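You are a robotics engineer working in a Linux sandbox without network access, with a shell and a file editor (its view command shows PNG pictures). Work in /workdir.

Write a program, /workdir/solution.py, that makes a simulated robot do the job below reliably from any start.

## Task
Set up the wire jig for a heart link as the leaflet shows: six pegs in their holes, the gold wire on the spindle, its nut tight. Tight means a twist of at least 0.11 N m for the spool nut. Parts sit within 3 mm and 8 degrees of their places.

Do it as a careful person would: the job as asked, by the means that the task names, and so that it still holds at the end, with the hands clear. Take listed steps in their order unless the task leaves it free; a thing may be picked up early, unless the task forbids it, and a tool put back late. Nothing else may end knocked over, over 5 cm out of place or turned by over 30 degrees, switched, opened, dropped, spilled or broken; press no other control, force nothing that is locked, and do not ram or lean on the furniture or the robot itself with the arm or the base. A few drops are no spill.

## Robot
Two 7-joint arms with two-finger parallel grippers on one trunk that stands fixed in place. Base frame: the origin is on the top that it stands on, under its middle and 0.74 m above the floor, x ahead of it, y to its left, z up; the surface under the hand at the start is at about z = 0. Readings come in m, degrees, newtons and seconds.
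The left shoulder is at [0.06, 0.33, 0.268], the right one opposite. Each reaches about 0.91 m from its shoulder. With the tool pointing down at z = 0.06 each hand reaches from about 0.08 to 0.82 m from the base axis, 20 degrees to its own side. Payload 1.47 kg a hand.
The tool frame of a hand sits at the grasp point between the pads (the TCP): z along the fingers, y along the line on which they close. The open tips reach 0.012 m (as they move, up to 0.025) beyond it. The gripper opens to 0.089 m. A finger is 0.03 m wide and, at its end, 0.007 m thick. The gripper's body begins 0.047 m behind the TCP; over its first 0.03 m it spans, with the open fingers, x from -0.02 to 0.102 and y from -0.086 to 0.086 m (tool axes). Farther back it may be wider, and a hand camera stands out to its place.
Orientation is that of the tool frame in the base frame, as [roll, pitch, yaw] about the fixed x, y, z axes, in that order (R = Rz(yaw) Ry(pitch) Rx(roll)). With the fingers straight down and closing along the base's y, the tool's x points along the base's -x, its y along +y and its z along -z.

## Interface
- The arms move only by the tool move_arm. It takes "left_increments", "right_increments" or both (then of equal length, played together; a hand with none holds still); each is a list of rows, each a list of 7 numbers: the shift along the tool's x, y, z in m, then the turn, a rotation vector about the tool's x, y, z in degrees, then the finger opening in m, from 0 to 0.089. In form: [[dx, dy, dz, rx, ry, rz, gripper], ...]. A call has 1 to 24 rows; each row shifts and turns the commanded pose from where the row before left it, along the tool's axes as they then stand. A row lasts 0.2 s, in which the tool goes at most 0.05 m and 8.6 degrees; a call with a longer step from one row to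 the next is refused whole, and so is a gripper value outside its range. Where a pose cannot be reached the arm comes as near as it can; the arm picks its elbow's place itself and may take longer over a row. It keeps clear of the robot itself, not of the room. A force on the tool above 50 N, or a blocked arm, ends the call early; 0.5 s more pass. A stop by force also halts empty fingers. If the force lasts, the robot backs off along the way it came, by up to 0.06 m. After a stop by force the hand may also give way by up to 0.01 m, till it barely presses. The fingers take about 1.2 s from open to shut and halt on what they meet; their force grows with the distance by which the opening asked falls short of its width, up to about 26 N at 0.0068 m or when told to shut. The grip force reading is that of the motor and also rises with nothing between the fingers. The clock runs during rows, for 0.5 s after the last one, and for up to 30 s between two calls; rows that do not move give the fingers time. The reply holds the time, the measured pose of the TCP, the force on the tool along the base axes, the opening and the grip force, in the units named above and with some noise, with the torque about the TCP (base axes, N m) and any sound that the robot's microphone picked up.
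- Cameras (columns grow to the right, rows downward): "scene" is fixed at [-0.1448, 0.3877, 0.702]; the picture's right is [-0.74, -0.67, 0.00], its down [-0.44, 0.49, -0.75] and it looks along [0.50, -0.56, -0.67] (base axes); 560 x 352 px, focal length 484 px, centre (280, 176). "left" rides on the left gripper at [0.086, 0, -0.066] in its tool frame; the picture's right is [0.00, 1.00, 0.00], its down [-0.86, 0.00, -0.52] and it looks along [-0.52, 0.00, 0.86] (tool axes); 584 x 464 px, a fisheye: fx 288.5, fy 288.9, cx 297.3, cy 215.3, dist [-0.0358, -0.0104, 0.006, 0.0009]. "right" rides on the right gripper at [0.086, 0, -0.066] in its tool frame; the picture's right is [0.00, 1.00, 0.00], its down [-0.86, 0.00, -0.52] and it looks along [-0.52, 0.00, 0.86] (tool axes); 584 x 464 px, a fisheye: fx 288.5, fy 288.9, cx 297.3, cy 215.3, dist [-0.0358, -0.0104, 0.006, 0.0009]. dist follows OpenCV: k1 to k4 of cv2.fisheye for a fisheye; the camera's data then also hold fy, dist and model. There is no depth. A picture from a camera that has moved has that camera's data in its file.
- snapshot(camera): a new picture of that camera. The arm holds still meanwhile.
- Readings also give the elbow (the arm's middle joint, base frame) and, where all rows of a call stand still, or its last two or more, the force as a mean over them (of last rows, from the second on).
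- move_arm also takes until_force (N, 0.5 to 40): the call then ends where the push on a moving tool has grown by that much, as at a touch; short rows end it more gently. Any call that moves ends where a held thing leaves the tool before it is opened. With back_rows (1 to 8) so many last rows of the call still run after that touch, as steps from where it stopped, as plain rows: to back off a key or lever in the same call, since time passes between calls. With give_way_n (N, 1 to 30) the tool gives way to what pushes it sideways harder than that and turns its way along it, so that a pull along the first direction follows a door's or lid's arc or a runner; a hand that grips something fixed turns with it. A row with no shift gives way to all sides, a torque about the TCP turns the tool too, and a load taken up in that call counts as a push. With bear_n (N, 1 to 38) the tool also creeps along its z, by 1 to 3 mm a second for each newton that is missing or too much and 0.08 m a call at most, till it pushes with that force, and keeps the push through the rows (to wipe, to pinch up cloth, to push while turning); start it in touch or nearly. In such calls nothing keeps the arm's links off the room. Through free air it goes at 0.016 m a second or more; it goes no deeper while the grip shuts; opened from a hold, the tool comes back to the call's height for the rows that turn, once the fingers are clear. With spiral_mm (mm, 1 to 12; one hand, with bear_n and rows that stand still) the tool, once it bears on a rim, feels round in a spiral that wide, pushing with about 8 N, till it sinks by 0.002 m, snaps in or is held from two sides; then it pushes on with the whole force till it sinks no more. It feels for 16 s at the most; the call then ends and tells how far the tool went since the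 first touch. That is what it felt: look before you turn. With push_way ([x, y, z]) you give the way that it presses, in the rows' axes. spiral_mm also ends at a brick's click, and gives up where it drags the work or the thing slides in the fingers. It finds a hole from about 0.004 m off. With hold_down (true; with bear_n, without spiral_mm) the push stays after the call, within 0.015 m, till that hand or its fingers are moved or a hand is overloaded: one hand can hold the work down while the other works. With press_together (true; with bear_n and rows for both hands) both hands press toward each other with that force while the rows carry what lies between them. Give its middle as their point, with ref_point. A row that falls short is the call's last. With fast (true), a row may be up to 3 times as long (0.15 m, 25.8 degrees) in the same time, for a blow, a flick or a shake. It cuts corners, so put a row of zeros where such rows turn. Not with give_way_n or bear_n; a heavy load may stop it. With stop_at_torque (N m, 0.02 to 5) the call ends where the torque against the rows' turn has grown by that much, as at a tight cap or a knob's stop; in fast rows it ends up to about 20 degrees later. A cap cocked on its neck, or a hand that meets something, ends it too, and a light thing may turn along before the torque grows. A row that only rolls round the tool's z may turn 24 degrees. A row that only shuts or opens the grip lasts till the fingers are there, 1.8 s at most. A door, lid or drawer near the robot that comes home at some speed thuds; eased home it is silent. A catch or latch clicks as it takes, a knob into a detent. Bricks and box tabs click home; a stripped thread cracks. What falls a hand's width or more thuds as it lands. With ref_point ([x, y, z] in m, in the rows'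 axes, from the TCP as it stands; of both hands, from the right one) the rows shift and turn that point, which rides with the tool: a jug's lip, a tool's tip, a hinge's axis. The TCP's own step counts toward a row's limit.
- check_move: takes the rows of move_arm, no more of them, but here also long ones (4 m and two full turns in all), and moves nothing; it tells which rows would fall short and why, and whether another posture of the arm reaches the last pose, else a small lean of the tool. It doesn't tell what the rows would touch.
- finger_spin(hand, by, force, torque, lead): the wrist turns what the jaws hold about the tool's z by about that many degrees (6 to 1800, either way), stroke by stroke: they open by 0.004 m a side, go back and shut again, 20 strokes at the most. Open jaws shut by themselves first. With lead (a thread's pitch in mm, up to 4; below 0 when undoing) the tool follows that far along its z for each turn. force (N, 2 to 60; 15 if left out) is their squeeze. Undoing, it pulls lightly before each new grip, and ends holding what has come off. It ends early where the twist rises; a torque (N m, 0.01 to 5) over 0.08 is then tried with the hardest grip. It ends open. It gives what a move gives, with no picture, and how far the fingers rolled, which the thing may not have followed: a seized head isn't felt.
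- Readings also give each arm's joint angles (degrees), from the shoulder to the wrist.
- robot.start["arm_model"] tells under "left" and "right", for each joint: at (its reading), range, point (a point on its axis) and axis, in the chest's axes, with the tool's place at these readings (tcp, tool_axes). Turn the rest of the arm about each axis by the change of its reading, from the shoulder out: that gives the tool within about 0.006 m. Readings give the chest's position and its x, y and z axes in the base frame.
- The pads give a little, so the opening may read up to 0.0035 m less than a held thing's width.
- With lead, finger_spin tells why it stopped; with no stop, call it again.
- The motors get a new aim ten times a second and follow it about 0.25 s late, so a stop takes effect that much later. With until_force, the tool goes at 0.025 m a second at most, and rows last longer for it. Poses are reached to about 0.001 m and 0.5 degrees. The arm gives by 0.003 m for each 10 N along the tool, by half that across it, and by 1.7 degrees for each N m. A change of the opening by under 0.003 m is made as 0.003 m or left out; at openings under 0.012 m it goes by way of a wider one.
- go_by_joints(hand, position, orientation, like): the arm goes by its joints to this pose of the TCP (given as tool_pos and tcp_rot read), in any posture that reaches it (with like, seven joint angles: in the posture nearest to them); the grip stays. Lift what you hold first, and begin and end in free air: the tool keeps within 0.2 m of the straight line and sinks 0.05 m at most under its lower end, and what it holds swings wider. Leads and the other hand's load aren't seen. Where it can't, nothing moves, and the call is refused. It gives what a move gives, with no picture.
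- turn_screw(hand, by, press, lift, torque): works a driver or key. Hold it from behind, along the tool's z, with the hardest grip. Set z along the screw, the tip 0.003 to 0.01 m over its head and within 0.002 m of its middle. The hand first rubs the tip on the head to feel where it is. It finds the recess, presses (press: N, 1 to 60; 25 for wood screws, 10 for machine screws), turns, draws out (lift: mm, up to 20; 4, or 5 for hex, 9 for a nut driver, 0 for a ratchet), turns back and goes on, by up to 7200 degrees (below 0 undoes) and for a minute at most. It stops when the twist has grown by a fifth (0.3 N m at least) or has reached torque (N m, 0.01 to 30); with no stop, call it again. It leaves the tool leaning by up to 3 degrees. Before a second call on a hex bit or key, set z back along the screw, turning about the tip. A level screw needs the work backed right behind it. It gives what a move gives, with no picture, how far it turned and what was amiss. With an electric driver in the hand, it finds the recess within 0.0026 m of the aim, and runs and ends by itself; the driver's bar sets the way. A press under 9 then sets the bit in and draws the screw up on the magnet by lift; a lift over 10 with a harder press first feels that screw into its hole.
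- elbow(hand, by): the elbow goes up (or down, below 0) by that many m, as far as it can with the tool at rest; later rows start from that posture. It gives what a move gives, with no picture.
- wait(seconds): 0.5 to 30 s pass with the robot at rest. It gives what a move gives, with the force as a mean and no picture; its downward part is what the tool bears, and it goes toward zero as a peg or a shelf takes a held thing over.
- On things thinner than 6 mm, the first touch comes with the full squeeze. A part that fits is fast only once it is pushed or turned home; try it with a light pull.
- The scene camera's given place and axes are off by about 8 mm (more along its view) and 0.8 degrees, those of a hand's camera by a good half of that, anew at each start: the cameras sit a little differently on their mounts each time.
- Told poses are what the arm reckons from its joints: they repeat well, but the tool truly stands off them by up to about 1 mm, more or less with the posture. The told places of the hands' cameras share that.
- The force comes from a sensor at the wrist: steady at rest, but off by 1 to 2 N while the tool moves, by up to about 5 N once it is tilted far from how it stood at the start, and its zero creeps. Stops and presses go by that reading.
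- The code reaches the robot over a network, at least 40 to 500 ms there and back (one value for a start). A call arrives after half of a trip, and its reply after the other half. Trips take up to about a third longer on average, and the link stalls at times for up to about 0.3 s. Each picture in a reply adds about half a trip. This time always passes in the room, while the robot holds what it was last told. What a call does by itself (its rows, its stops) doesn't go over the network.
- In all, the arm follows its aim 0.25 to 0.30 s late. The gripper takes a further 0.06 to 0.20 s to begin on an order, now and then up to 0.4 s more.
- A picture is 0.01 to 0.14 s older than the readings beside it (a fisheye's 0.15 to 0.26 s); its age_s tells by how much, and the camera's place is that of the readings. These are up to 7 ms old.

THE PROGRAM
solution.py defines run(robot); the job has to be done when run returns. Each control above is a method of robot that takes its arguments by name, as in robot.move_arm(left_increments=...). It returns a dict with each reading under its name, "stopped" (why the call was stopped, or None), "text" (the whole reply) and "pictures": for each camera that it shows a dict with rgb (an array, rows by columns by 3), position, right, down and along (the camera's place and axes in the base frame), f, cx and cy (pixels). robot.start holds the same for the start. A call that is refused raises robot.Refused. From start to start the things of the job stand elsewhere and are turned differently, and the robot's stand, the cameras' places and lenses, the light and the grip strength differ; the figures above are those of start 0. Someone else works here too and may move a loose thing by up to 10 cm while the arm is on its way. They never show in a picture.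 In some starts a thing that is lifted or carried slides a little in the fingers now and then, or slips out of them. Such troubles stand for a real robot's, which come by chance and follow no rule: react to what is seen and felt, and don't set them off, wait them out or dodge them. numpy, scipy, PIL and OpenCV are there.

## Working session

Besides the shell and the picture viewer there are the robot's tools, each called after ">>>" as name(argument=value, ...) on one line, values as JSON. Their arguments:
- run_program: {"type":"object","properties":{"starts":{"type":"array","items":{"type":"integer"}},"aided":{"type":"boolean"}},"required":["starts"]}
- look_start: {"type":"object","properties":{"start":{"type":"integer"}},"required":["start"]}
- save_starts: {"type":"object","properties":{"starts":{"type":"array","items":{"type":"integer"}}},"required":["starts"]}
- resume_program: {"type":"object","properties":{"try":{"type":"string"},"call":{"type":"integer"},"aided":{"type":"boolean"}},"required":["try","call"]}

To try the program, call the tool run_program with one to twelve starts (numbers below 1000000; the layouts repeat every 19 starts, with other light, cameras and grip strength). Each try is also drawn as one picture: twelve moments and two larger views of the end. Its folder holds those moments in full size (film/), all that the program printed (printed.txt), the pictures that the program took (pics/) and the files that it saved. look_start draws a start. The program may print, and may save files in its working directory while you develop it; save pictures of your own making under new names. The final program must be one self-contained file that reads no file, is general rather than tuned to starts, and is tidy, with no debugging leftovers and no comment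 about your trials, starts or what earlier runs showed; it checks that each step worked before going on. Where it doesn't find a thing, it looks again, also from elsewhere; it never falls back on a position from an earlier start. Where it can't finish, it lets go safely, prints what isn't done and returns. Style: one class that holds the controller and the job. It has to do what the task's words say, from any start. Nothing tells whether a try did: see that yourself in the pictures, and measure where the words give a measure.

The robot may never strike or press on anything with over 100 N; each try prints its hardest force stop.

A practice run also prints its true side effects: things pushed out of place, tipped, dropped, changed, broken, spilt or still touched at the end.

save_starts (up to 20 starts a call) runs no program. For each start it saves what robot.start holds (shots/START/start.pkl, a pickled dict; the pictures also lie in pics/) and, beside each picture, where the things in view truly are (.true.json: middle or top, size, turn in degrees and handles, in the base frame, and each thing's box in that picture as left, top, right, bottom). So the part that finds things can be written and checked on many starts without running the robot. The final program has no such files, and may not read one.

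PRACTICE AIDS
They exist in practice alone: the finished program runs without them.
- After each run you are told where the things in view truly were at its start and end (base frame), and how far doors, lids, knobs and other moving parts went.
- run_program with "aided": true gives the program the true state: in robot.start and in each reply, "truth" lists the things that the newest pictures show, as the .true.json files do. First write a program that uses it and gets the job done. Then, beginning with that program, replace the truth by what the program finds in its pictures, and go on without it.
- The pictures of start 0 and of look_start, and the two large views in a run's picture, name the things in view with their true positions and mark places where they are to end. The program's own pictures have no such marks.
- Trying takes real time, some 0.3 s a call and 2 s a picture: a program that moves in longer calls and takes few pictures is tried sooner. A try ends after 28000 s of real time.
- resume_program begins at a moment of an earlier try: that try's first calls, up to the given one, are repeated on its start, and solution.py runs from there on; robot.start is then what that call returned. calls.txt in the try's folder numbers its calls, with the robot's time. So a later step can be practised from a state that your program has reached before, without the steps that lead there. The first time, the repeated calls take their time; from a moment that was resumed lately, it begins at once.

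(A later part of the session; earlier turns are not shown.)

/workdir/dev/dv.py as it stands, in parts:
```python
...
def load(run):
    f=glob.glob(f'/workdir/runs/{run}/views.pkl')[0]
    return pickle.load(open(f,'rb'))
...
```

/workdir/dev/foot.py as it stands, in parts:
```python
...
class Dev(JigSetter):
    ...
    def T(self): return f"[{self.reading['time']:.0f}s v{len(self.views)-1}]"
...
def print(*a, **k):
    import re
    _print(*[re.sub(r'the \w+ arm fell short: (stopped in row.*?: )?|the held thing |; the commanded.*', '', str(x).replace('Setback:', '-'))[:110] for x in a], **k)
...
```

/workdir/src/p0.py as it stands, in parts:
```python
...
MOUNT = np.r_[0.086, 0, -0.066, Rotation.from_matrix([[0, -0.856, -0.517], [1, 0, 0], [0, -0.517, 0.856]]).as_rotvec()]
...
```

View /workdir/a.png

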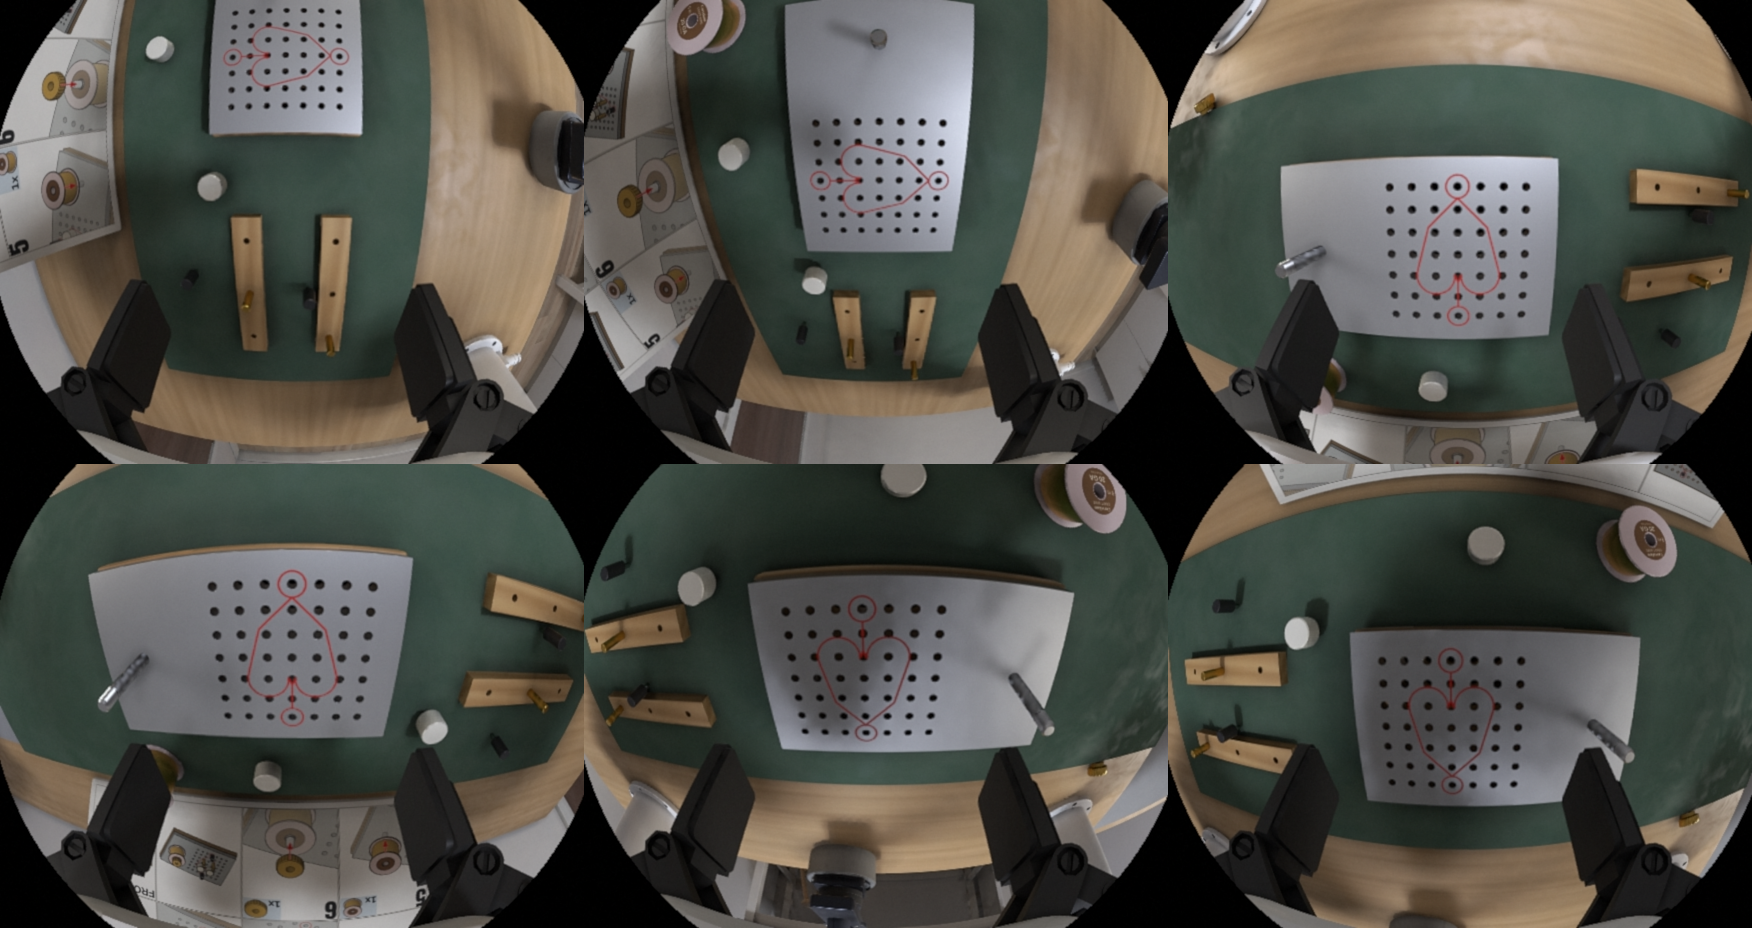

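```bash
cd /workdir/dev; cat > t2.py <<'E'
from dv import *
for r in sorted(glob.glob('/workdir/runs/02[45]*/views.pkl')):
    vs=pickle.load(open(r,'rb')); out=[]
    for h in ('left','right'):
        v=[v for v in vs if v['hand']==h]
        if not v: continue
        v=v[-1]; A=np.array([v['right'],v['down'],v['along']]).T
        told=np.r_[v['tool_axes'].T@(np.array(v['position'])-v['tool']),Rotation.from_matrix(v['tool_axes'].T@A).as_rotvec()]
        m=np.r_[v['tool_axes'].T@(v['eye']-v['tool']),Rotation.from_matrix(v['tool_axes'].T@v['axes']).as_rotvec()]
        out.append(f"{((told-MOUNT)*1e3).round().astype(int)} fit {((m-MOUNT)*1e3).round().astype(int)} f{v['f']:.0f}")
    print(r[14:25],*out)
E
python3 t2.py
```

```text
024_start58 [ 2 -1 -1  0  1  3] fit [  3   4   4   2 -13  -7] f288 [ 1  1  1 -1  0  1] fit [ 8  3 -3  0 -3  2] f288
024_start59 [1 2 0 3 2 1] fit [-3  7  6 -8  7 -4] f288 [-2  0  3  1 -3 -1] fit [ 9  4 -8  5  1 -8] f288
024_start60 [ 2  2  0  0  1 -2] fit [ 2  5 -5  1  0 16] f288 [ 0  1  0  0  1 -3] fit [-2 -2 -1  2 -4  0] f288
024_start61 [-2  1 -1 -1  1 -1] fit [ -5  -3   4 -16  -2  -3] f288 [ 1  1  0 -1  0  0] fit [ 4  1 -1 -2  0 -3] f288
024_start63 [ 3  1 -1 -2  2 -1] fit [ 0 -2 -2 -1  2 -9] f288 [ 2 -1  0  0 -2 -2] fit [-2  5  1  1  5  6] f288
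024_start66 [-1  0  0  0  0  0] fit [-2  0 10  5  5 -1] f288 [ 0  1  0 -2  0  0] fit [-1  2 -3 -2 -4 -1] f288
024_start67 [-2  1 -1  1 -1  1] fit [-1 -1  0 -7  6 -3] f288 [ 0  1  0  0 -1  0] fit [ 7 -1 -2 -6  5  0] f288
024_start69 [-1  1 -1  0 -2  0] fit [ 3 -4 -2  3 13 -7] f288 [ 0 -1  0  0  0  2] fit [-5  0  3  7 -6 -6] f288
025_start76 [ 2 -1 -1 -1  1  0] fit [-2  2  0 -3  7  0] f288 [ 1  1  0  0  1 -1] fit [  1   1  -1  -6 -12  -4] f288
025_start80 [ 1 -1 -1  2  0  0] fit [-1 -1 -4 10  5 -2] f288 [1 0 0 0 0 1] fit [  4  -1 -10  -3  -4  -9] f288
025_start81 [ 1  2  0  1 -1  0] fit [0 0 0 0 0 0] f288
025_start83 [-1  1 -1  0  0  2] fit [ 6 -4 -2 -2 12 -3] f288 [ 1  1  0  0 -2  0] fit [ -2   0 -10  -4   6  -6] f288
025_start84 [-1  0 -1  0 -2  0] fit [-1  0  2 -5  3 -7] f288 [ 1  1  0  1 -1  2] fit [  1  -4 -11 -10  -2  -6] f288
025_start89 [-1 -1 -1  0 -1  1] fit [ 2  0 -6 -6 -3 -7] f288 [ 0 -1  0 -1  1  2] fit [ 6  0 -3 -4  0 -2] f288
025_start90 [-1  1 -2  2  0 -1] fit [-1  8 -1  6  3 -4] f288 [-1 -1  1 -1 -1 -2] fit [ -5  -1   8 -11   2   5] f288
025_start91 [-1 -1 -1 -1  0  1] fit [12 -1 -5 -6 -2 -1] f288 [ 1 -1  0 -1  0  0] fit [-4  2  0 -2  1 -5] f288
025_start92 [ 3  0  0  1 -2  0] fit [-4  1  2  6 -2  5] f288 [ 1  1  0 -3 -1  0] fit [  1   0  -6 -10   0   8] f288
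025_start93 [ 2 -2 -1 -3  0  1] fit [-2  2 11  3  5 -4] f288 [2 0 0 2 0 1] fit [ 4  2  0 -9  7 -5] f288
025_start94 [-1  1 -1 -1 -1 -1] fit [-1 -6 -2 -3 -2 -4] f288 [0 1 0 1 1 0] fit [  1  -7  -5 -12   3  -4] f288
```

```bash
cd /workdir; ls; wc -l src/*.py; cat mk.sh; cat dev/foot.py; cat src/p0.py
```

```text
a.png
b.png
base0.py
base1.py
caltest.py
dev
fittest.py
lg.sh
lq.sh
mk.sh
pics
runs
sheet.py
sheet0.png
sheet1.png
shots
solution.py
src
src_v1
start0
t_jig.py
util.py
vu.py
  494 src/p0.py
  286 src/p1.py
  548 src/p2.py
 1328 total
#!/bin/bash
cd /workdir; cat src/p0.py src/p1.py src/p2.py $@ > solution.py; python3 -c "import ast;ast.parse(open('/workdir/solution.py').read())"


# ==== DEV
import pickle, sys, time, traceback, random
np.set_printoptions(precision=1, suppress=True, linewidth=200)
FORCE, FORCE_MAX = {LARGE: .3, SLIM: .3, MEDIUM: .3, SPOOL: .8, NUT: .7}, 4
KN = {'large peg': LARGE, 'slim peg': SLIM, 'medium peg': MEDIUM, 'jig spool': SPOOL, 'spool nut': NUT}
LOG = open('log.txt', 'w')
def log(*a):
    _print(*a, file=LOG); LOG.flush()
def tilt(p): return round(angle_between(p.axis, UP))
def fmt(p): return f"{p.kind.name} {p.centre*1e3} t{tilt(p)}"
class Dev(JigSetter):
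    def __init__(self, robot):
        super().__init__(robot); self.views = []; self.truth = None; self.stats = []; self.trigger = None; self.forced = []; self.checks = 0
        self.rng = random.Random(str(robot.start['left_tool_pos']) + str(robot.start['pictures']['scene']['position']))
    def T(self): return f"[{self.reading['time']:.0f}s v{len(self.views)-1}]"
    def err(self, p):
        c = p.centre - p.axis * p.kind.pin / 2
        ts = [t for t in self.truth or [] if KN.get(t['name']) is p.kind]
        if not ts: return ''
        t = min(ts, key=lambda t: apart(c, np.array(t['centre'])))
        return f"err{(c - t['centre'])*1e3} tt{t['tilt']}"
    def look(self, hand):
        snap = self.robot.snapshot; box = {}
        class R:
            def __getattr__(s, n): return getattr(real, n)
            def snapshot(s, **k): box['r'] = snap(**k); return box['r']
        real = self.robot; self.robot = R()
        try: v = super().look(hand)
        finally: self.robot = real
        self.truth = box['r'].get('truth')
        keep = {k: x for k, x in v.items() if k not in ('colour', 'red', 'open', 'green', 'wood', 'white', 'pink', 'black', 'brass', 'floor')}
        keep.update(hand=hand, truth=self.truth, time=self.reading['time'], jig=self.jig, held=self.held.get(hand), loose=list(self.loose), done=[STEPS.index(s) for s in self.done],
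                    tag='/'.join(f.name for f in traceback.extract_stack()[-7:-1]))
        for k in ('held',):
            if keep[k] is not None: keep[k] = (keep[k].kind.name, keep[k].centre, keep[k].axis)
        keep['loose'] = [(p.kind.name, p.centre, p.axis) for p in keep['loose']]
        self.views.append(keep); v['n'] = len(self.views) - 1
        return v
    def play(self, hand, rows, **o):
        if self.trigger and hand in self.held and len(self.held) == 1 and not o and rows[0][6] == SHUT and self.reading['time'] + .2 * len(rows) > self.trigger and np.abs(np.array(rows)[:, :3]).sum() > .017:
            k = int(np.clip((self.trigger - self.reading['time']) / .2, 1, len(rows))); self.trigger = None; self.forced.append(self.held[hand].kind)
            rows = [list(r) for r in rows[:k + 3]]
            for r in rows[max(k - 2, 0):]: r[6] = min(self.gap(hand) + .012, OPEN)
            super().play(hand, rows + [[0] * 6 + [rows[-1][6]]]); super().play(hand, [[0] * 7])
            self.reading = dict(self.reading, stopped='FORCED: the held thing left the tool')
        else: super().play(hand, rows, **o)
        extra = self.reading['text'].split('time:')[0].strip()
        if self.reading['stopped'] or 'ound' in extra: log(self.T(), '   stop', hand, self.pose(hand)[0]*1e3, self.reading[hand+'_ft_force'], (self.reading['stopped'] or '')[:70], '|', extra[-80:] if 'ound' in extra else '')
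        if 'out of reach' in self.reading['text']: log(self.T(), '   short', hand, self.pose(hand)[0]*1e3, self.reading[hand+'_joint angles'], [l for l in self.reading['text'].split('\n') if 'out of reach' in l][0][55:200])
    def calibrate(self, hand):
        super().calibrate(hand); log(self.T(), 'mount', hand, (self.mount[hand]-MOUNT)*1e3, 'jig', self.jig*(1e3,1e3,1e3,1))
    def survey(self):
        t = time.process_time(); n = len(self.views); super().survey()
        log(self.T(), 'survey', len(self.views) - n, 'views', 'cpu %.0f' % (time.process_time()-t), 'done', [STEPS.index(s) for s in self.done], 'jig', self.jig*(1e3,1e3,1e3,1), 'threaded' * bool(self.threaded))
        self.truth = [t for v in self.views[n:] for t in v['truth'] or []]
        for p in self.loose: log('     ', fmt(p), self.err(p))
    def shown(self, views, step, rise=0.):
        e = self.seated(step); e = e._replace(centre=e.centre + rise * UP); o = [self.seated(x) for x in self.done if x is not step]
        p = fitted(views, e, o, (1, 1, 1, 2, 2, 2), reaches=(4, 3, 2, 2)); r = super().shown(views, step, rise); c = credit(views, p, o)
        if len(views) == 1 or (step in self.done) != bool(r) and not rise or .95 < c < 1.25: log(self.T(), '  shows', STEPS.index(step), rise or '', bool(r), (p.centre-e.centre)*1e3, 't', tilt(p), 'cr %.2f' % c)
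        return r
    def plan(self, part, step):
        t = time.process_time(); self.checks = 0
        try: g = super().plan(part, step)
        except RuntimeError: log(self.T(), '  plan', fmt(part), self.err(part), 'NONE', self.checks); raise
        log(self.T(), '  plan', fmt(part), self.err(part), '->', g.purpose, g.hand, 'rho %.0f lean %.0f gap %.0f' % (winding(g.hand, g.position, g.axes), np.degrees(np.arcsin(g.axes[2, 0])), g.gap*1e3), 'no' * bool(self.checks), self.checks or '', 'cpu %.1f' % (time.process_time()-t))
        return g
    def reaches(self, hand, p, a):
        r = super().reaches(hand, p, a); self.checks += not r
        return r
    def close_on(self, hand, part, width=None):
        try: super().close_on(hand, part, width)
        finally: log(self.T(), '  close', hand, fmt(part), self.err(part), 'gap %.1f' % (self.gap(hand)*1e3), 'local', (part.centre-self.pose(hand)[0])@self.pose(hand)[1]*1e3)
        self.trigger = None
        if self.rng.random() < FORCE.get(part.kind, 0) and len(self.forced) < FORCE_MAX and self.forced.count(part.kind) < 1: self.trigger = self.reading['time'] + self.rng.uniform(2, 8)
    def put_down(self, hand):
        self.trigger = None; n = len(self.loose); super().put_down(hand); log(self.T(), '  put_down', fmt(self.loose[-1]) if len(self.loose) > n else 'DROPPED', 'no', self.checks)
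    def in_hand(self, hand, view):
        old = self.held[hand]
        try: super().in_hand(hand, view)
        except RuntimeError:
            log(self.T(), '  in_hand lost'); raise
        h = self.held[hand]; p = carried(h, *self.pose(hand))
        log(self.T(), '  in_hand d', (h.centre-old.centre)*1e3, 'ang %.1f' % np.degrees(np.arcsin(h.axis[0])), 'cr %.2f' % credit([view], p, []), 'foot %.1f' % (underside(p)*1e3), self.err(p))
    def tighten(self, hand, lead):
        z = self.pose(hand)[0][2]; super().tighten(hand, lead); log(self.T(), '  tighten', self.tight, 'dz %.1f' % ((self.pose(hand)[0][2]-z)*1e3))
    def do(self, step):
        log(self.T(), 'STEP', STEPS.index(step), step.kind.name); super().do(step)
    def attempt(self, action):
        def logged():
            try: action()
            except (RuntimeError, self.robot.Refused) as e:
                log(self.T(), 'SETBACK', str(e)[:150], '/'.join(f.name for f in traceback.extract_tb(e.__traceback__)[2:])); self.stats.append((str(e), len(self.done))); self.trigger = None
                if self.stats[-3:] == self.stats[-1:] * 3 and 'left the tool' not in str(e): raise SystemError('repeat')
                raise
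        return super().attempt(logged)
_print = print
def print(*a, **k):
    import re
    _print(*[re.sub(r'the \w+ arm fell short: (stopped in row.*?: )?|the held thing |; the commanded.*', '', str(x).replace('Setback:', '-'))[:110] for x in a], **k)
def run(robot):
    j = Dev(robot)
    try: j.work()
    except SystemError: print('GAVE UP')
    finally:
        pickle.dump(j.views, open('views.pkl', 'wb')); print('time', j.reading['time'], 'views', len(j.views), 'cpu %.0f' % time.process_time())
"""Sets up the wire jig for a heart link: six pegs, the spool of gold wire and its nut.

Lengths are in metres and angles in degrees. Parts are stacks of cylinders, found by colour and fitted to the edges
in the hand cameras' pictures. The jig is found by its holes, which also serve to calibrate those cameras.
"""
import collections
import functools
import itertools

import cv2
import numpy as np
from scipy.optimize import least_squares
from scipy.spatial.transform import Rotation

# Measured along a part's axis from the middle of its body: the body spans +-half and the pin lies below it.
# Fingers take it by `depth` from the top, or up to `shank` from below when the other hand is to take over.
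# Cylinders are (radius, from, to); the colours are those of the first ones.
Kind = collections.namedtuple("Kind", "name colours radius half pin bevel depth shank cylinders rings")
Part = collections.namedtuple("Part", "kind centre axis")
Step = collections.namedtuple("Step", "kind place entry push")
Grasp = collections.namedtuple("Grasp", "purpose hand position axes width gap")

LARGE = Kind("large peg", ("white",), 0.011, 0.008, 0.01, 0.00015, 0.012, -0.0095,
             ((0.011, -0.008, 0.008), (0.002, -0.018, -0.008)), ())
SLIM = Kind("slim peg", ("brass",), 0.004, 0.014, 0.01, 0.00035, 0.013, -0.003,
            ((0.004, -0.014, 0.014), (0.002, -0.024, -0.014)), ())
MEDIUM = Kind("medium peg", ("black",), 0.006, 0.011, 0.01, 0.00035, 0.014, -0.004,
              ((0.006, -0.011, 0.011), (0.002, -0.021, -0.011)), ())
SPOOL = Kind("spool", ("pink", "brass"), 0.026, 0.0195, 0.0, 0.00025, 0.02, -0.005,
             ((0.026, 0.0175, 0.0195), (0.0215, -0.0175, 0.0175), (0.026, -0.0195, -0.0175)), (0.0045, 0.0145))
NUT = Kind("spool nut", ("brass",), 0.0137, 0.0075, 0.0, 0.0002, 0.01, -0.003,
           ((0.0136, -0.002, 0.0075), (0.009, -0.0075, -0.002)), (0.004,))
ROD = Kind("spindle", (), 0.004, 0.026, 0.0, 0.0, 0.0, 0.0, ((0.004, -0.026, 0.026),), ())

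# Heights of the surfaces, and the jig in its own frame: the origin is the middle hole, the spindle lies toward -y.
MAT, RACK, PLATE, SPINDLE_TOP = 0.009, 0.021, 0.037, 0.089
PITCH, SPINDLE = 0.014, -0.094
HOLES = PITCH * np.array([(i, j, 0) for i in range(-3, 4) for j in range(-3, 4)])
PLATE_CORNERS = np.array([(-0.06, -0.127, 0), (0.06, -0.127, 0), (0.06, 0.063, 0), (-0.06, 0.063, 0)])

# The leaflet's steps in its order: where the part's middle ends up, the height at which it starts to go on, and how
# far it goes on by a push.
STEPS = (Step(LARGE, (PITCH, -PITCH, 0.008), PLATE, 0.01), Step(LARGE, (PITCH, PITCH, 0.008), PLATE, 0.01),
         Step(SLIM, (-PITCH, -PITCH, 0.014), PLATE, 0.01), Step(SLIM, (-PITCH, PITCH, 0.014), PLATE, 0.01),
         Step(MEDIUM, (3 * PITCH, 0, 0.011), PLATE, 0.01), Step(MEDIUM, (-3 * PITCH, 0, 0.011), PLATE, 0.01),
         Step(SPOOL, (0, SPINDLE, 0.0197), SPINDLE_TOP, 0.052), Step(NUT, (0, SPINDLE, 0.047), SPINDLE_TOP, 0.0044))
NUT_TORQUE, NUT_LEAD = 0.16, 1.25

UP = np.array([0.0, 0.0, 1.0])
SIDE = {"left": 1, "right": -1}
OTHER = {"left": "right", "right": "left"}
SHOULDER = {hand: np.array([0.06, 0.33 * side, 0.268]) for hand, side in SIDE.items()}
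PARKED_JOINTS = [-32, -32, 0, 145, 13, 75, -127]
OPEN, SHUT = 0.089, 0.0
HAND_OVER = np.array([0.37, 0.0, 0.24])
MOUNT = np.r_[0.086, 0, -0.066, Rotation.from_matrix([[0, -0.856, -0.517], [1, 0, 0], [0, -0.517, 0.856]]).as_rotvec()]
# Rounds of the survey: the hands' stations (x, each y to their own side, yaw), the number of spare candidates, the
# least credit for a part, and for how many of the coming steps a part has to be found to end the survey.
SWEEPS = (((0.33, (0.08, 0.26, 0.44), 90), 2, 1.1, len(STEPS)), ((0.25, (0.45, 0.15, 0.0), 135), 5, 0.95, 1),
          ((0.35, (0.0, 0.17, 0.34, 0.51), 180), 8, 0.75, 1))
MAT_TINT = np.array([-0.2, -0.05, 4.1])
MAP_CORNER, MAP_SHAPE = np.array([-0.05, -0.75]), (800, 1500)


# ---------------------------------------------------------------- geometry

def first(entry):
    return entry[0]


def dot(a, b):
    return (a * b).sum(-1, keepdims=True)


def unit(v):
    return v / (np.linalg.norm(v, axis=-1, keepdims=True) + 1e-12)


def apart(a, b):
    return np.linalg.norm(a - b, axis=-1)


def angle_between(a, b):
    return np.degrees(np.arccos(np.clip(a @ b, -1, 1)))


def heading(v):
    return np.degrees(np.arctan2(v[1], v[0]))


def turn(axis, degrees):
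    return Rotation.from_rotvec(np.multiply(axis, degrees), degrees=True).as_matrix()


def pointing_down(yaw, lean=0.0):
    """Tool axes with the camera toward the robot at yaw 0; a lean above 0 raises the camera's side."""
    return turn(UP, yaw) @ turn([0, 1, 0], lean) @ np.diag([-1.0, 1.0, -1.0])


def placed(pose, points):
    return pose[:3] + np.asarray(points) @ turn(UP, pose[3]).T


def lattice(xs, ys, z):
    return np.stack(np.meshgrid(xs, ys, [z], indexing="ij"), -1)[:, :, 0]


def carried(held, position, axes):
    """A part given in the tool's frame, in the base frame."""
    return Part(held.kind, position + axes @ held.centre, axes @ held.axis)


def in_tool(part, position, axes):
    """A part in the tool's frame, as the closed pads centre it and square it."""
    flat, axis = np.array([1, 0, 1]), part.axis @ axes
    squared = unit(axis * (flat if abs(axis[1]) < 0.9 else 1 - flat))
    return Part(part.kind, (part.centre - position) @ axes * flat, squared)


def tool_for(held, centre, axis, near_axes):
    """The tool pose nearest to near_axes that brings the held part to this centre and axis."""
    now = near_axes @ held.axis
    axes = turn(unit(np.cross(now, axis)), angle_between(now, axis)) @ near_axes
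    return centre - axes @ held.centre, axes


def rims(part):
    """Points round both ends of each of the part's cylinders."""
    across = unit(np.cross(part.axis, (0.3, 0.5, 0.7)))
    circle = Rotation.from_rotvec(np.arange(24)[:, None] * np.pi / 12 * part.axis).apply(across)
    return np.array([np.vstack([part.centre + height * part.axis + radius * circle for height in (low, high)])
                     for radius, low, high in part.kind.cylinders])


def underside(part):
    return rims(part)[..., 2].min()


# ---------------------------------------------------------------- the arms and their grippers

def winding(hand, position, axes, near=180.0):
    """How far the tool is turned from having its camera face the arm's base; the wrist's stops lie at 0 and 360."""
    _, _, z, w = Rotation.from_matrix(axes @ np.diag([-1.0, 1.0, -1.0])).as_quat()
    turned = 2 * np.degrees(np.arctan2(z, w)) - heading(position - SHOULDER[hand])
    return near + (turned - near + 180) % 360 - 180


def strain(hand, position, axes):
    """A cost that grows as the wrist nears its stops, its shoulder, the other arm or the end of its reach."""
    flange = position - 0.247 * axes[:, 2]
    along = (flange - SHOULDER[hand]) @ axes[:, 2]
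< truncated lines 290-350 >
... cost, purpose, tip, axes, width."""
    kind, centre, axis = part
    yaws = range(0, 360, 15) if abs(axis[2]) > 0.94 else (heading(axis), heading(axis) + 180)
    shank_width = 2 * max(radius for radius, low, _ in kind.cylinders if low < kind.shank)
    for yaw, lean in itertools.product(yaws, (0, -10, 10, -20, 20, -30, 30, 45, 60)):
        axes = pointing_down(yaw, lean)
        sideways, askew, along = axis @ axes
        cost = abs(lean) / 10 + 20 * abs(askew)
        if along < (-0.9999 if kind is NUT else -0.93):
            for less in (0, 0.003):
                tip = centre + axis * (kind.half - kind.depth + less + 0.0075 * abs(sideways))
                yield cost + 700 * less, "seat", tip, axes, 2 * kind.radius
        shank = centre + axis * (kind.shank - 0.015 * abs(sideways))
        if along > 0.98:
            yield cost + 10, "pass", shank, axes, shank_width
        if sideways < -0.98:
            for depth in (0.008, 0.005, 0.003):
                yield cost + 13 - 300 * depth, "pass", shank + depth * axes[:, 2], axes, shank_width


def laying(held):
    """The cost of setting a held part down and the tool's lean for it: upright if it can be, else level or inverted."""
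    upright, options = np.degrees(np.arctan2(held.axis[0], -held.axis[2])), []
    for turned, cost in ((0, 0), (90, 5), (-90, 5), (180, 8), (-180, 8)):
        lean = np.clip(upright + turned, -30, 60)
        left = abs(upright + turned - lean)
        options.append((cost + abs(lean) / 30 + left * (1 if held.kind.pin and not turned else 0.12), lean))
    return min(options)


def makeshift_grips(part):
    """Ways to take a part anyhow, so as to set it down where it can be taken better."""
    kind, centre, axis = part
    hull = rims(part).reshape(-1, 3) - centre
    spine = axis * np.concatenate([np.linspace(low, high, 7) for radius, low, high in kind.cylinders
                                   if radius > kind.radius - 0.001])[:, None]
    for yaw, lean in itertools.product(range(0, 360, 15), (0, -15, 15, -30, 30, 45)):
        axes = pointing_down(heading(axis) + yaw, lean)
        askew, across, (x, _, z) = abs(axis @ axes[:, 1]), hull @ axes[:, 1], (spine @ axes).T
        cost = abs(lean) / 10 + 20 * askew * (1.15 - askew) + laying(in_tool(part, centre, axes))[0]
        for shift, less in itertools.product((0, -0.007, 0.007, -0.0125, 0.0125), (0, 0.003, 0.006, 0.012)):
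            room = -hull[:, 2].min() - 0.0012 + shift * axes[2, 0] - 0.015 * abs(axes[2, 0])
            depth = min(room / -axes[2, 2], 0.008) - less
            share = np.mean((abs(x - shift) < 0.0135) & (z < depth - 0.0015))
            if share > 0.25:
                tip = centre + axes @ (shift, (across.min() + across.max()) / 2, depth)
                yield cost + 6 * (1 - share) - 300 * depth + 250 * abs(shift), "move", tip, axes, np.ptp(across)


# ---------------------------------------------------------------- pictures

def project(view, points):
    ray = (points - view["eye"]) @ view["axes"]
    radius = np.hypot(ray[..., 0], ray[..., 1]) + 1e-12
    angle = np.arctan2(radius, ray[..., 2])
    scale = angle * np.polyval(np.r_[view["dist"][::-1], 1.0], angle ** 2) / radius
    return ray[..., :2] * scale[..., None] * (view["f"], view["fy"]) + (view["cx"], view["cy"])


def sample(image, pixels, blend=cv2.INTER_LINEAR):
    flat = np.asarray(pixels, np.float32).reshape(-1, 2)
    values = cv2.remap(image, np.resize(flat, (len(flat) // 256 + 1, 256, 2)), None, blend)
    return values.reshape((-1,) + image.shape[2:])[:len(flat)].reshape(np.shape(pixels)[:-1] + image.shape[2:])


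def seen(view, layer, points):
    return sample(view[layer], project(view, points))


def band(value, low, high, soft):
    return np.clip(np.minimum(value - low, high - value) / soft + 0.5, 0, 1)


def mounted(view, mount):
    return dict(view, eye=view["tool"] + view["tool_axes"] @ mount[:3],
                axes=view["tool_axes"] @ Rotation.from_rotvec(mount[3:6]).as_matrix())


def open_field(view):
    """The part of the picture that neither the gripper nor the lens's rim covers."""
    mask = np.zeros(view["rgb"].shape[:2], np.uint8)
    cv2.circle(mask, (int(view["cx"]), int(view["cy"])), 280, 1, -1)
    for box in gripper_boxes(view["gap"])[:7]:
        points = np.array(list(itertools.product(*np.linspace(*box, 3).T)))
        pixels = project(view, view["tool"] + points @ view["tool_axes"].T)
        cv2.fillConvexPoly(mask, cv2.convexHull(pixels.astype(np.int32)), 0)
    return mask.astype(np.float32)


def prepared(picture, tool, tool_axes, gap, mount, mat_tint):
    """A picture with its camera's pose and a layer for each material. Colours are judged against the green mat."""
    view = mounted(dict(picture, tool=tool, tool_axes=tool_axes, gap=gap, floor=None), mount)
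    view["colour"] = cv2.GaussianBlur(picture["rgb"].astype(np.float32), (0, 0), 0.6)
    view["red"], view["open"] = view["colour"][..., 0].copy(), open_field(view)
    red, green, blue = np.log(cv2.GaussianBlur(view["colour"], (0, 0), 0.6) + 6).transpose(2, 0, 1)
    tint = np.dstack([red - green, blue - (red + green) / 2, (red + green + blue) / 3])
    mat = tint[(tint[..., 0] < -0.11) & (abs(tint[..., 1] + 0.05) < 0.15) & (view["open"] > 0)]
    view["mat_tint"] = np.median(mat, axis=0) if len(mat) > 3000 else mat_tint
    red, blue, light = (tint - view["mat_tint"]).astype(np.float32).transpose(2, 0, 1)
    view["green"] = band(red, -0.1, 0.1, 0.04) * band(blue, -0.2, 0.15, 0.05)
    view["wood"] = band(red, 0.28, 9, 0.04) * band(blue, -0.65, -0.12, 0.05)
    view["white"] = band(red + blue / 4, 0.15, 0.27, 0.04) * band(blue, -0.2, 0.15, 0.08) * band(light, 0, 9, 0.3)
    view["pink"] = band(red + blue / 4, 0.265, 0.4, 0.04) * band(blue, -0.16, 0.15, 0.06) * band(light, 0.1, 9, 0.3)
    view["black"] = band(red, 0.09, 0.32, 0.08) * band(blue, -0.2, 0.25, 0.1) * band(light, -9, 0.25, 0.3)
    view["brass"] = np.maximum(band(blue, -9, -0.6, 0.2), 0.7 * band(view["colour"][..., 1], 245, 999, 10))
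    return view


def in_sight(view, points):
    """Whether the view shows these points, with neither the gripper nor the furniture in the way."""
    shown = seen(view, "open", points)
    if view["floor"] is None:
        return shown
    along = points + np.multiply.outer((0.001, 0.004, 0.009, 0.016, 0.025, 0.036), unit(view["eye"] - points))
    return shown * (height_at(view["floor"], along) < along[..., 2] + 0.001).all(0)


def consensus(views, layer, points):
    """A layer at these points, averaged over the views with most weight on the nearest."""
    weights = [in_sight(view, points) / apart(points, view["eye"]) ** 4 for view in views]
    return sum(w * seen(view, layer, points) for view, w in zip(views, weights)) / (sum(weights) + 5)


# ---------------------------------------------------------------- the jig

def spots(view, points):
    """How much each of these points of the plate looks like a hole: dark, in a bright ring."""
    around = np.min([seen(view, "red", points + 0.005 * turn(UP, a)[0]) for a in range(0, 360, 60)], axis=0)
    return np.clip((around - seen(view, "red", points)) / (around + 10) * 2.5 - 0.25, 0, 1)


def hole_pixels(view, pose):
    """The middles of the holes near where this pose puts them, and which of them are clearly seen."""
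    steps = np.arange(-18, 19) / 3000
    offsets = lattice(steps, steps, 0.0).reshape(-1, 3)
    radius = np.linalg.norm(offsets, axis=1)
    middles = placed(pose, HOLES)
    for window in (0.006, 0.006, 0.004, 0.004):
        patch = seen(view, "red", middles[:, None] + offsets)
        ring = patch[:, (radius > 0.0042) & (radius < 0.006)]
        level = np.median(ring, axis=1) + 1
        dark = np.clip((0.9 - patch / level[:, None]) / 0.4, 0, 1) * (radius < window)
        middles = middles + dark @ offsets / (dark.sum(1, keepdims=True) + 1e-6)
    width = 2 * np.sqrt(dark.sum(1) / np.pi) / 3000
    clean = (abs(width - 0.0053) < 0.0012) & (ring.std(1) < 0.15 * level) & (seen(view, "open", middles) > 0.9)
    return project(view, middles), clean


def fit_jig(view, pose):
    """The pose (x, y, z, yaw) moved onto the holes in the view, and the number of holes that agree."""
    for _ in range(2):
        pixels, clean = hole_pixels(view, pose)
        if clean.sum() < 6:
            return pose, 0
        fit = least_squares(lambda x: (project(view, placed(x, HOLES)) - pixels)[clean].ravel(), pose,
                            loss="cauchy", f_scale=0.5, x_scale=[1e-3, 1e-3, 1e-3, 1])
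        pose = fit.x
    return pose, int((np.hypot(*fit.fun.reshape(-1, 2).T) < 0.8).sum())


def jig_merit(view, pose):
    """The evidence for a pose from the plate's rim and from the holes."""
    ends = np.roll(PLATE_CORNERS, -1, 0)
    rim, across = np.linspace(PLATE_CORNERS, ends, 14)[1:-1], np.cross(unit(ends - PLATE_CORNERS), UP) * 0.004
    inner, outer, holes = placed(pose, rim - across), placed(pose, rim + across), placed(pose, HOLES)
    a, b = seen(view, "colour", inner), seen(view, "colour", outer)
    contrast = np.clip(4 * np.abs(a - b).max(-1) / (a.mean(-1) + 10), 0, 1)
    return (((contrast - 0.5) * seen(view, "open", inner) * seen(view, "open", outer)).sum()
            + ((spots(view, holes) - 0.3) * seen(view, "open", holes)).sum())


def spot_jig(view):
    """The jig's pose, searched for in the whole view, or None."""
    step, size = 0.002, 260
    points = lattice(*(view["eye"][:2, None] + step * (np.arange(size) - size / 2)), PLATE)
    holes = cv2.dilate((spots(view, points) * seen(view, "open", points)).astype(np.float32), np.ones((2, 2)))
    holes, best = cv2.GaussianBlur(holes, (0, 0), 0.6), (0,)
    for yaw in range(0, 90, 2):
        votes = holes
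        for way in turn(UP, yaw).T[:2, :2] * PITCH / step:
            votes = sum(cv2.warpAffine(votes, np.array([[1, 0, k * way[1]], [0, 1, k * way[0]]]), (size, size))
                        for k in range(-3, 4))
        best = max(best, (votes.max(), yaw, np.unravel_index(votes.argmax(), votes.shape)))
    if best[0] < 8:
        return None
    rough, _ = fit_jig(view, np.r_[points[best[2]] - (step / 2, step / 2, 0), best[1]])
    options = [np.r_[placed(rough, (i * PITCH, j * PITCH, 0)), rough[3] + quarter]
               for i in range(-2, 3) for j in range(-2, 3) for quarter in (0, 90, -180, -90)]
    pose, count = fit_jig(view, max(options, key=lambda option: jig_merit(view, option)))
    return pose if count >= 12 and jig_merit(view, pose) > 15 and abs(pose[2] - PLATE) < 0.015 else None


def calibrated(views, mount):
    """The camera's place on its hand from views of the jig's holes, or None where these don't agree."""
    sightings = [(view, spot_jig(view)) for view in views]
    sightings = [(view, pose, *hole_pixels(view, pose)) for view, pose in sightings if pose is not None]
    if len(sightings) < 4:
        return None

    def errors(x):
        holes = placed((x[6], x[7], PLATE, x[8]), HOLES)
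        return np.concatenate([(project(mounted(view, x), holes) - pixels)[clean].ravel()
                               for view, _, pixels, clean in sightings])

    fit = least_squares(errors, np.r_[mount, sightings[0][1][[0, 1, 3]]], loss="soft_l1", f_scale=0.3,
                        x_scale=[1e-3] * 3 + [1e-2] * 3 + [1e-3, 1e-3, 1])
    return fit.x[:6] if np.percentile(abs(fit.fun), 95) < 1.8 else None


# ---------------------------------------------------------------- the map of heights, in cells of a millimetre

def cells(points):
    return ((points[..., :2] - MAP_CORNER) * 1000)[..., ::-1]


def height_at(ground, points):
    return sample(ground, cells(points), cv2.INTER_NEAREST)


def build_up(ground, points, height):
    mask = np.zeros(MAP_SHAPE, np.uint8)
    cv2.fillConvexPoly(mask, cv2.convexHull(np.round(cells(points)).astype(np.int32)), 1)
    np.maximum(ground, np.float32(height), out=ground, where=mask > 0)


def patches(mask, points):
    """The rectangles round the connected patches of a mask over these points, the largest first."""
    contours, _ = cv2.findContours(mask.astype(np.uint8), cv2.RETR_EXTERNAL, cv2.CHAIN_APPROX_SIMPLE)
    return [cv2.boxPoints(cv2.minAreaRect(points[c[:, 0, 1], c[:, 0, 0], :2].astype(np.float32)))
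            for c in sorted(contours, key=cv2.contourArea, reverse=True)]


def furniture(views, jig):
    """The map of what stays: the board, the racks on it, the leaflet that leans back behind it and the robot's feet."""
    ground, views = np.zeros(MAP_SHAPE, np.float32), [dict(view, floor=None) for view in views]
    xs, ys = (corner + np.arange(size) / 1000 for corner, size in zip(MAP_CORNER, MAP_SHAPE))
    points = lattice(xs[::2], ys[::2], MAT)
    green = (consensus(views, "green", points) > 0.5).astype(np.uint8)
    board = patches(cv2.morphologyEx(green, cv2.MORPH_OPEN, np.ones((7, 7))), points)
    if not board:
        raise RuntimeError("the work board isn't seen")
    build_up(ground, board[0], MAT)
    on_board = cv2.erode(ground[::2, ::2], np.ones((9, 9))) > 0
    off_jig = (abs((points - jig[:3]) @ turn(UP, jig[3]) - PLATE_CORNERS.mean(0))[..., :2] > (0.075, 0.11)).any(-1)
    wood = consensus(views, "wood", points + UP * (RACK - MAT)) * on_board * off_jig > 0.5
    wood = cv2.morphologyEx(wood.astype(np.uint8), cv2.MORPH_OPEN, np.ones((3, 3)))
    wood = cv2.morphologyEx(wood, cv2.MORPH_CLOSE, np.ones((9, 9)))
    for box in patches(cv2.morphologyEx(wood, cv2.MORPH_OPEN, np.ones((7, 7))), points):
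        if apart(box[0], box[2]) > 0.08:
            build_up(ground, box, RACK)
    foot = board[0][:, 0].max() + 0.012
    covered = consensus(views, "wood", lattice([foot + 0.035], ys, 0.0)) < 0.5
    covered = cv2.dilate(covered.astype(np.uint8), np.ones((1, 61)))
    np.maximum(ground, np.clip((xs[:, None] - foot) / np.tan(np.radians(25)), 0, 0.275) * covered, out=ground)
    circle = np.array([turn(UP, a)[0] for a in range(0, 360, 15)])
    for middle in SHOULDER.values():
        build_up(ground, middle + 0.065 * circle, 0.015)
        build_up(ground, middle + 0.05 * circle, 0.4)
    build_up(ground, 0.06 * circle, 0.4)
    return ground, foot


def widened(ground, millimetres):
    size = 2 * millimetres + 1
    return cv2.dilate(ground, cv2.getStructuringElement(cv2.MORPH_ELLIPSE, (size, size)))


def clearance(ground, position, axes, *gaps):
    """The least height of the gripper above the ground."""
    points = position + np.vstack([gripper_skin(round(gap, 3)) for gap in gaps]) @ axes.T
    return (points[:, 2] - height_at(ground, points)).min()


def crowding(grounds, position, axes, *gaps):
    """A cost for little room round the gripper; grounds are the same map, widened more and more."""
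    for ground, cost in zip(grounds, (np.inf, 5, 2, 0.7)):
        if clearance(ground, position, axes, *gaps) < 0.0008:
            return cost
    return 0.0


def margins(ground):
    return [widened(ground, millimetres) for millimetres in (1, 2, 4, 7)]
```

```bash
cd /workdir; sed -n 135,215p src/p0.py
```

```text
def underside(part):
    return rims(part)[..., 2].min()


# ---------------------------------------------------------------- the arms and their grippers

def winding(hand, position, axes, near=180.0):
    """How far the tool is turned from having its camera face the arm's base; the wrist's stops lie at 0 and 360."""
    _, _, z, w = Rotation.from_matrix(axes @ np.diag([-1.0, 1.0, -1.0])).as_quat()
    turned = 2 * np.degrees(np.arctan2(z, w)) - heading(position - SHOULDER[hand])
    return near + (turned - near + 180) % 360 - 180


def strain(hand, position, axes):
    """A cost that grows as the wrist nears its stops, its shoulder, the other arm or the end of its reach."""
    flange = position - 0.247 * axes[:, 2]
    along = (flange - SHOULDER[hand]) @ axes[:, 2]
    wrist = np.hypot(along, apart(flange - SHOULDER[hand], along * axes[:, 2]) - 0.076)
    wound = abs(winding(hand, position, axes) - 180)
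    room = min(apart(point[:2], SHOULDER[OTHER[hand]][:2]) for point in (position, flange))
    if wound > 168 or not 0.138 < wrist < 0.64 or room < 0.205:
        return np.inf
    return 60 * max(0.19 - wrist, 0) + 40 * max(wrist - 0.52, 0) + 0.08 * max(wound - 140, 0) + 60 * max(0.25 - room, 0)


def outward(hand, position, radius):
    radial = (position - SHOULDER[hand]) * (1, 1, 0)
    return position + unit(radial) * max(radius - np.linalg.norm(radial), 0)


def risen(hand, position, height):
    """The position raised to a height; close to its base the arm has to go outward as it rises."""
    rise = max(height - position[2], 0)
    return outward(hand, position + rise * UP, min(apart(position[:2], SHOULDER[hand][:2]) + 0.6 * rise, 0.17))


def way(hand, start, wound, goal, pace=0.045):
    """Poses a row apart from start to goal; the tool turns the way round that keeps the wrist off its stops."""
    (position, axes), (goal_position, goal_axes) = start, goal
    spin = winding(hand, *goal) + heading(goal_position - SHOULDER[hand]) - wound - heading(position - SHOULDER[hand])
    swing = Rotation.from_matrix(axes.T @ turn(UP, -spin) @ goal_axes).as_rotvec(degrees=True)
    count = int(max(apart(position, goal_position) / pace, (abs(spin) + np.linalg.norm(swing)) / 8.4)) + 1
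    return [(position + (goal_position - position) * share, turn(UP, spin * share) @ axes @ turn(swing, share))
            for share in np.linspace(0, 1, count + 1)]


def rows_through(poses, opening):
    return [np.r_[(b - a) @ a_axes, Rotation.from_matrix(a_axes.T @ b_axes).as_rotvec(degrees=True), opening].tolist()
            for (a, a_axes), (b, b_axes) in zip(poses, poses[1:])]


def tip_reach(gap):
    return np.sqrt(0.055 ** 2 - (gap / 2 - 0.009) ** 2) - 0.030


def gripper_boxes(gap):
    """Boxes in the tool's frame: fingertips, fingers and knuckles in pairs, then the body, the wrist and the camera."""
    half, tip, boxes = gap / 2, tip_reach(gap), []
    for x, y, behind, ahead in ((0.015, 0.008, 0.04, 0.0), (0.011, 0.0155, 0.06, 0.008), (0.012, 0.042, 0.075, 0.04)):
        boxes.append([(-x, half, tip - behind), (x, half + y, tip - ahead)])
        boxes.append([(-x, -half - y, tip - behind), (x, -half, tip - ahead)])
    return np.array(boxes + [[(-0.025, -0.062, -0.085), (0.04, 0.062, -0.047)],
                             [(-0.052, -0.062, -0.30), (0.045, 0.062, -0.075)],
                             [(0.04, -0.018, -0.11), (0.105, 0.018, -0.05)]])


@functools.lru_cache(maxsize=None)
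def gripper_skin(gap):
    skin = []
    for k, (low, high) in enumerate(gripper_boxes(gap)):
        counts = np.ceil((high - low) / (0.003 if k < 2 else 0.007)).astype(int) + 1
        points = np.stack(np.meshgrid(*map(np.linspace, low, high, counts)), -1).reshape(-1, 3)
        skin.append(points[(np.isclose(points, low) | np.isclose(points, high)).any(1)])
    return np.vstack(skin)


def grips(part):
    """Ways to take a part so that it can be seated, or passed to the other hand: cost, purpose, tip, axes, width."""
    kind, centre, axis = part
    yaws = range(0, 360, 15) if abs(axis[2]) > 0.94 else (heading(axis), heading(axis) + 180)
    shank_width = 2 * max(radius for radius, low, _ in kind.cylinders if low < kind.shank)
```

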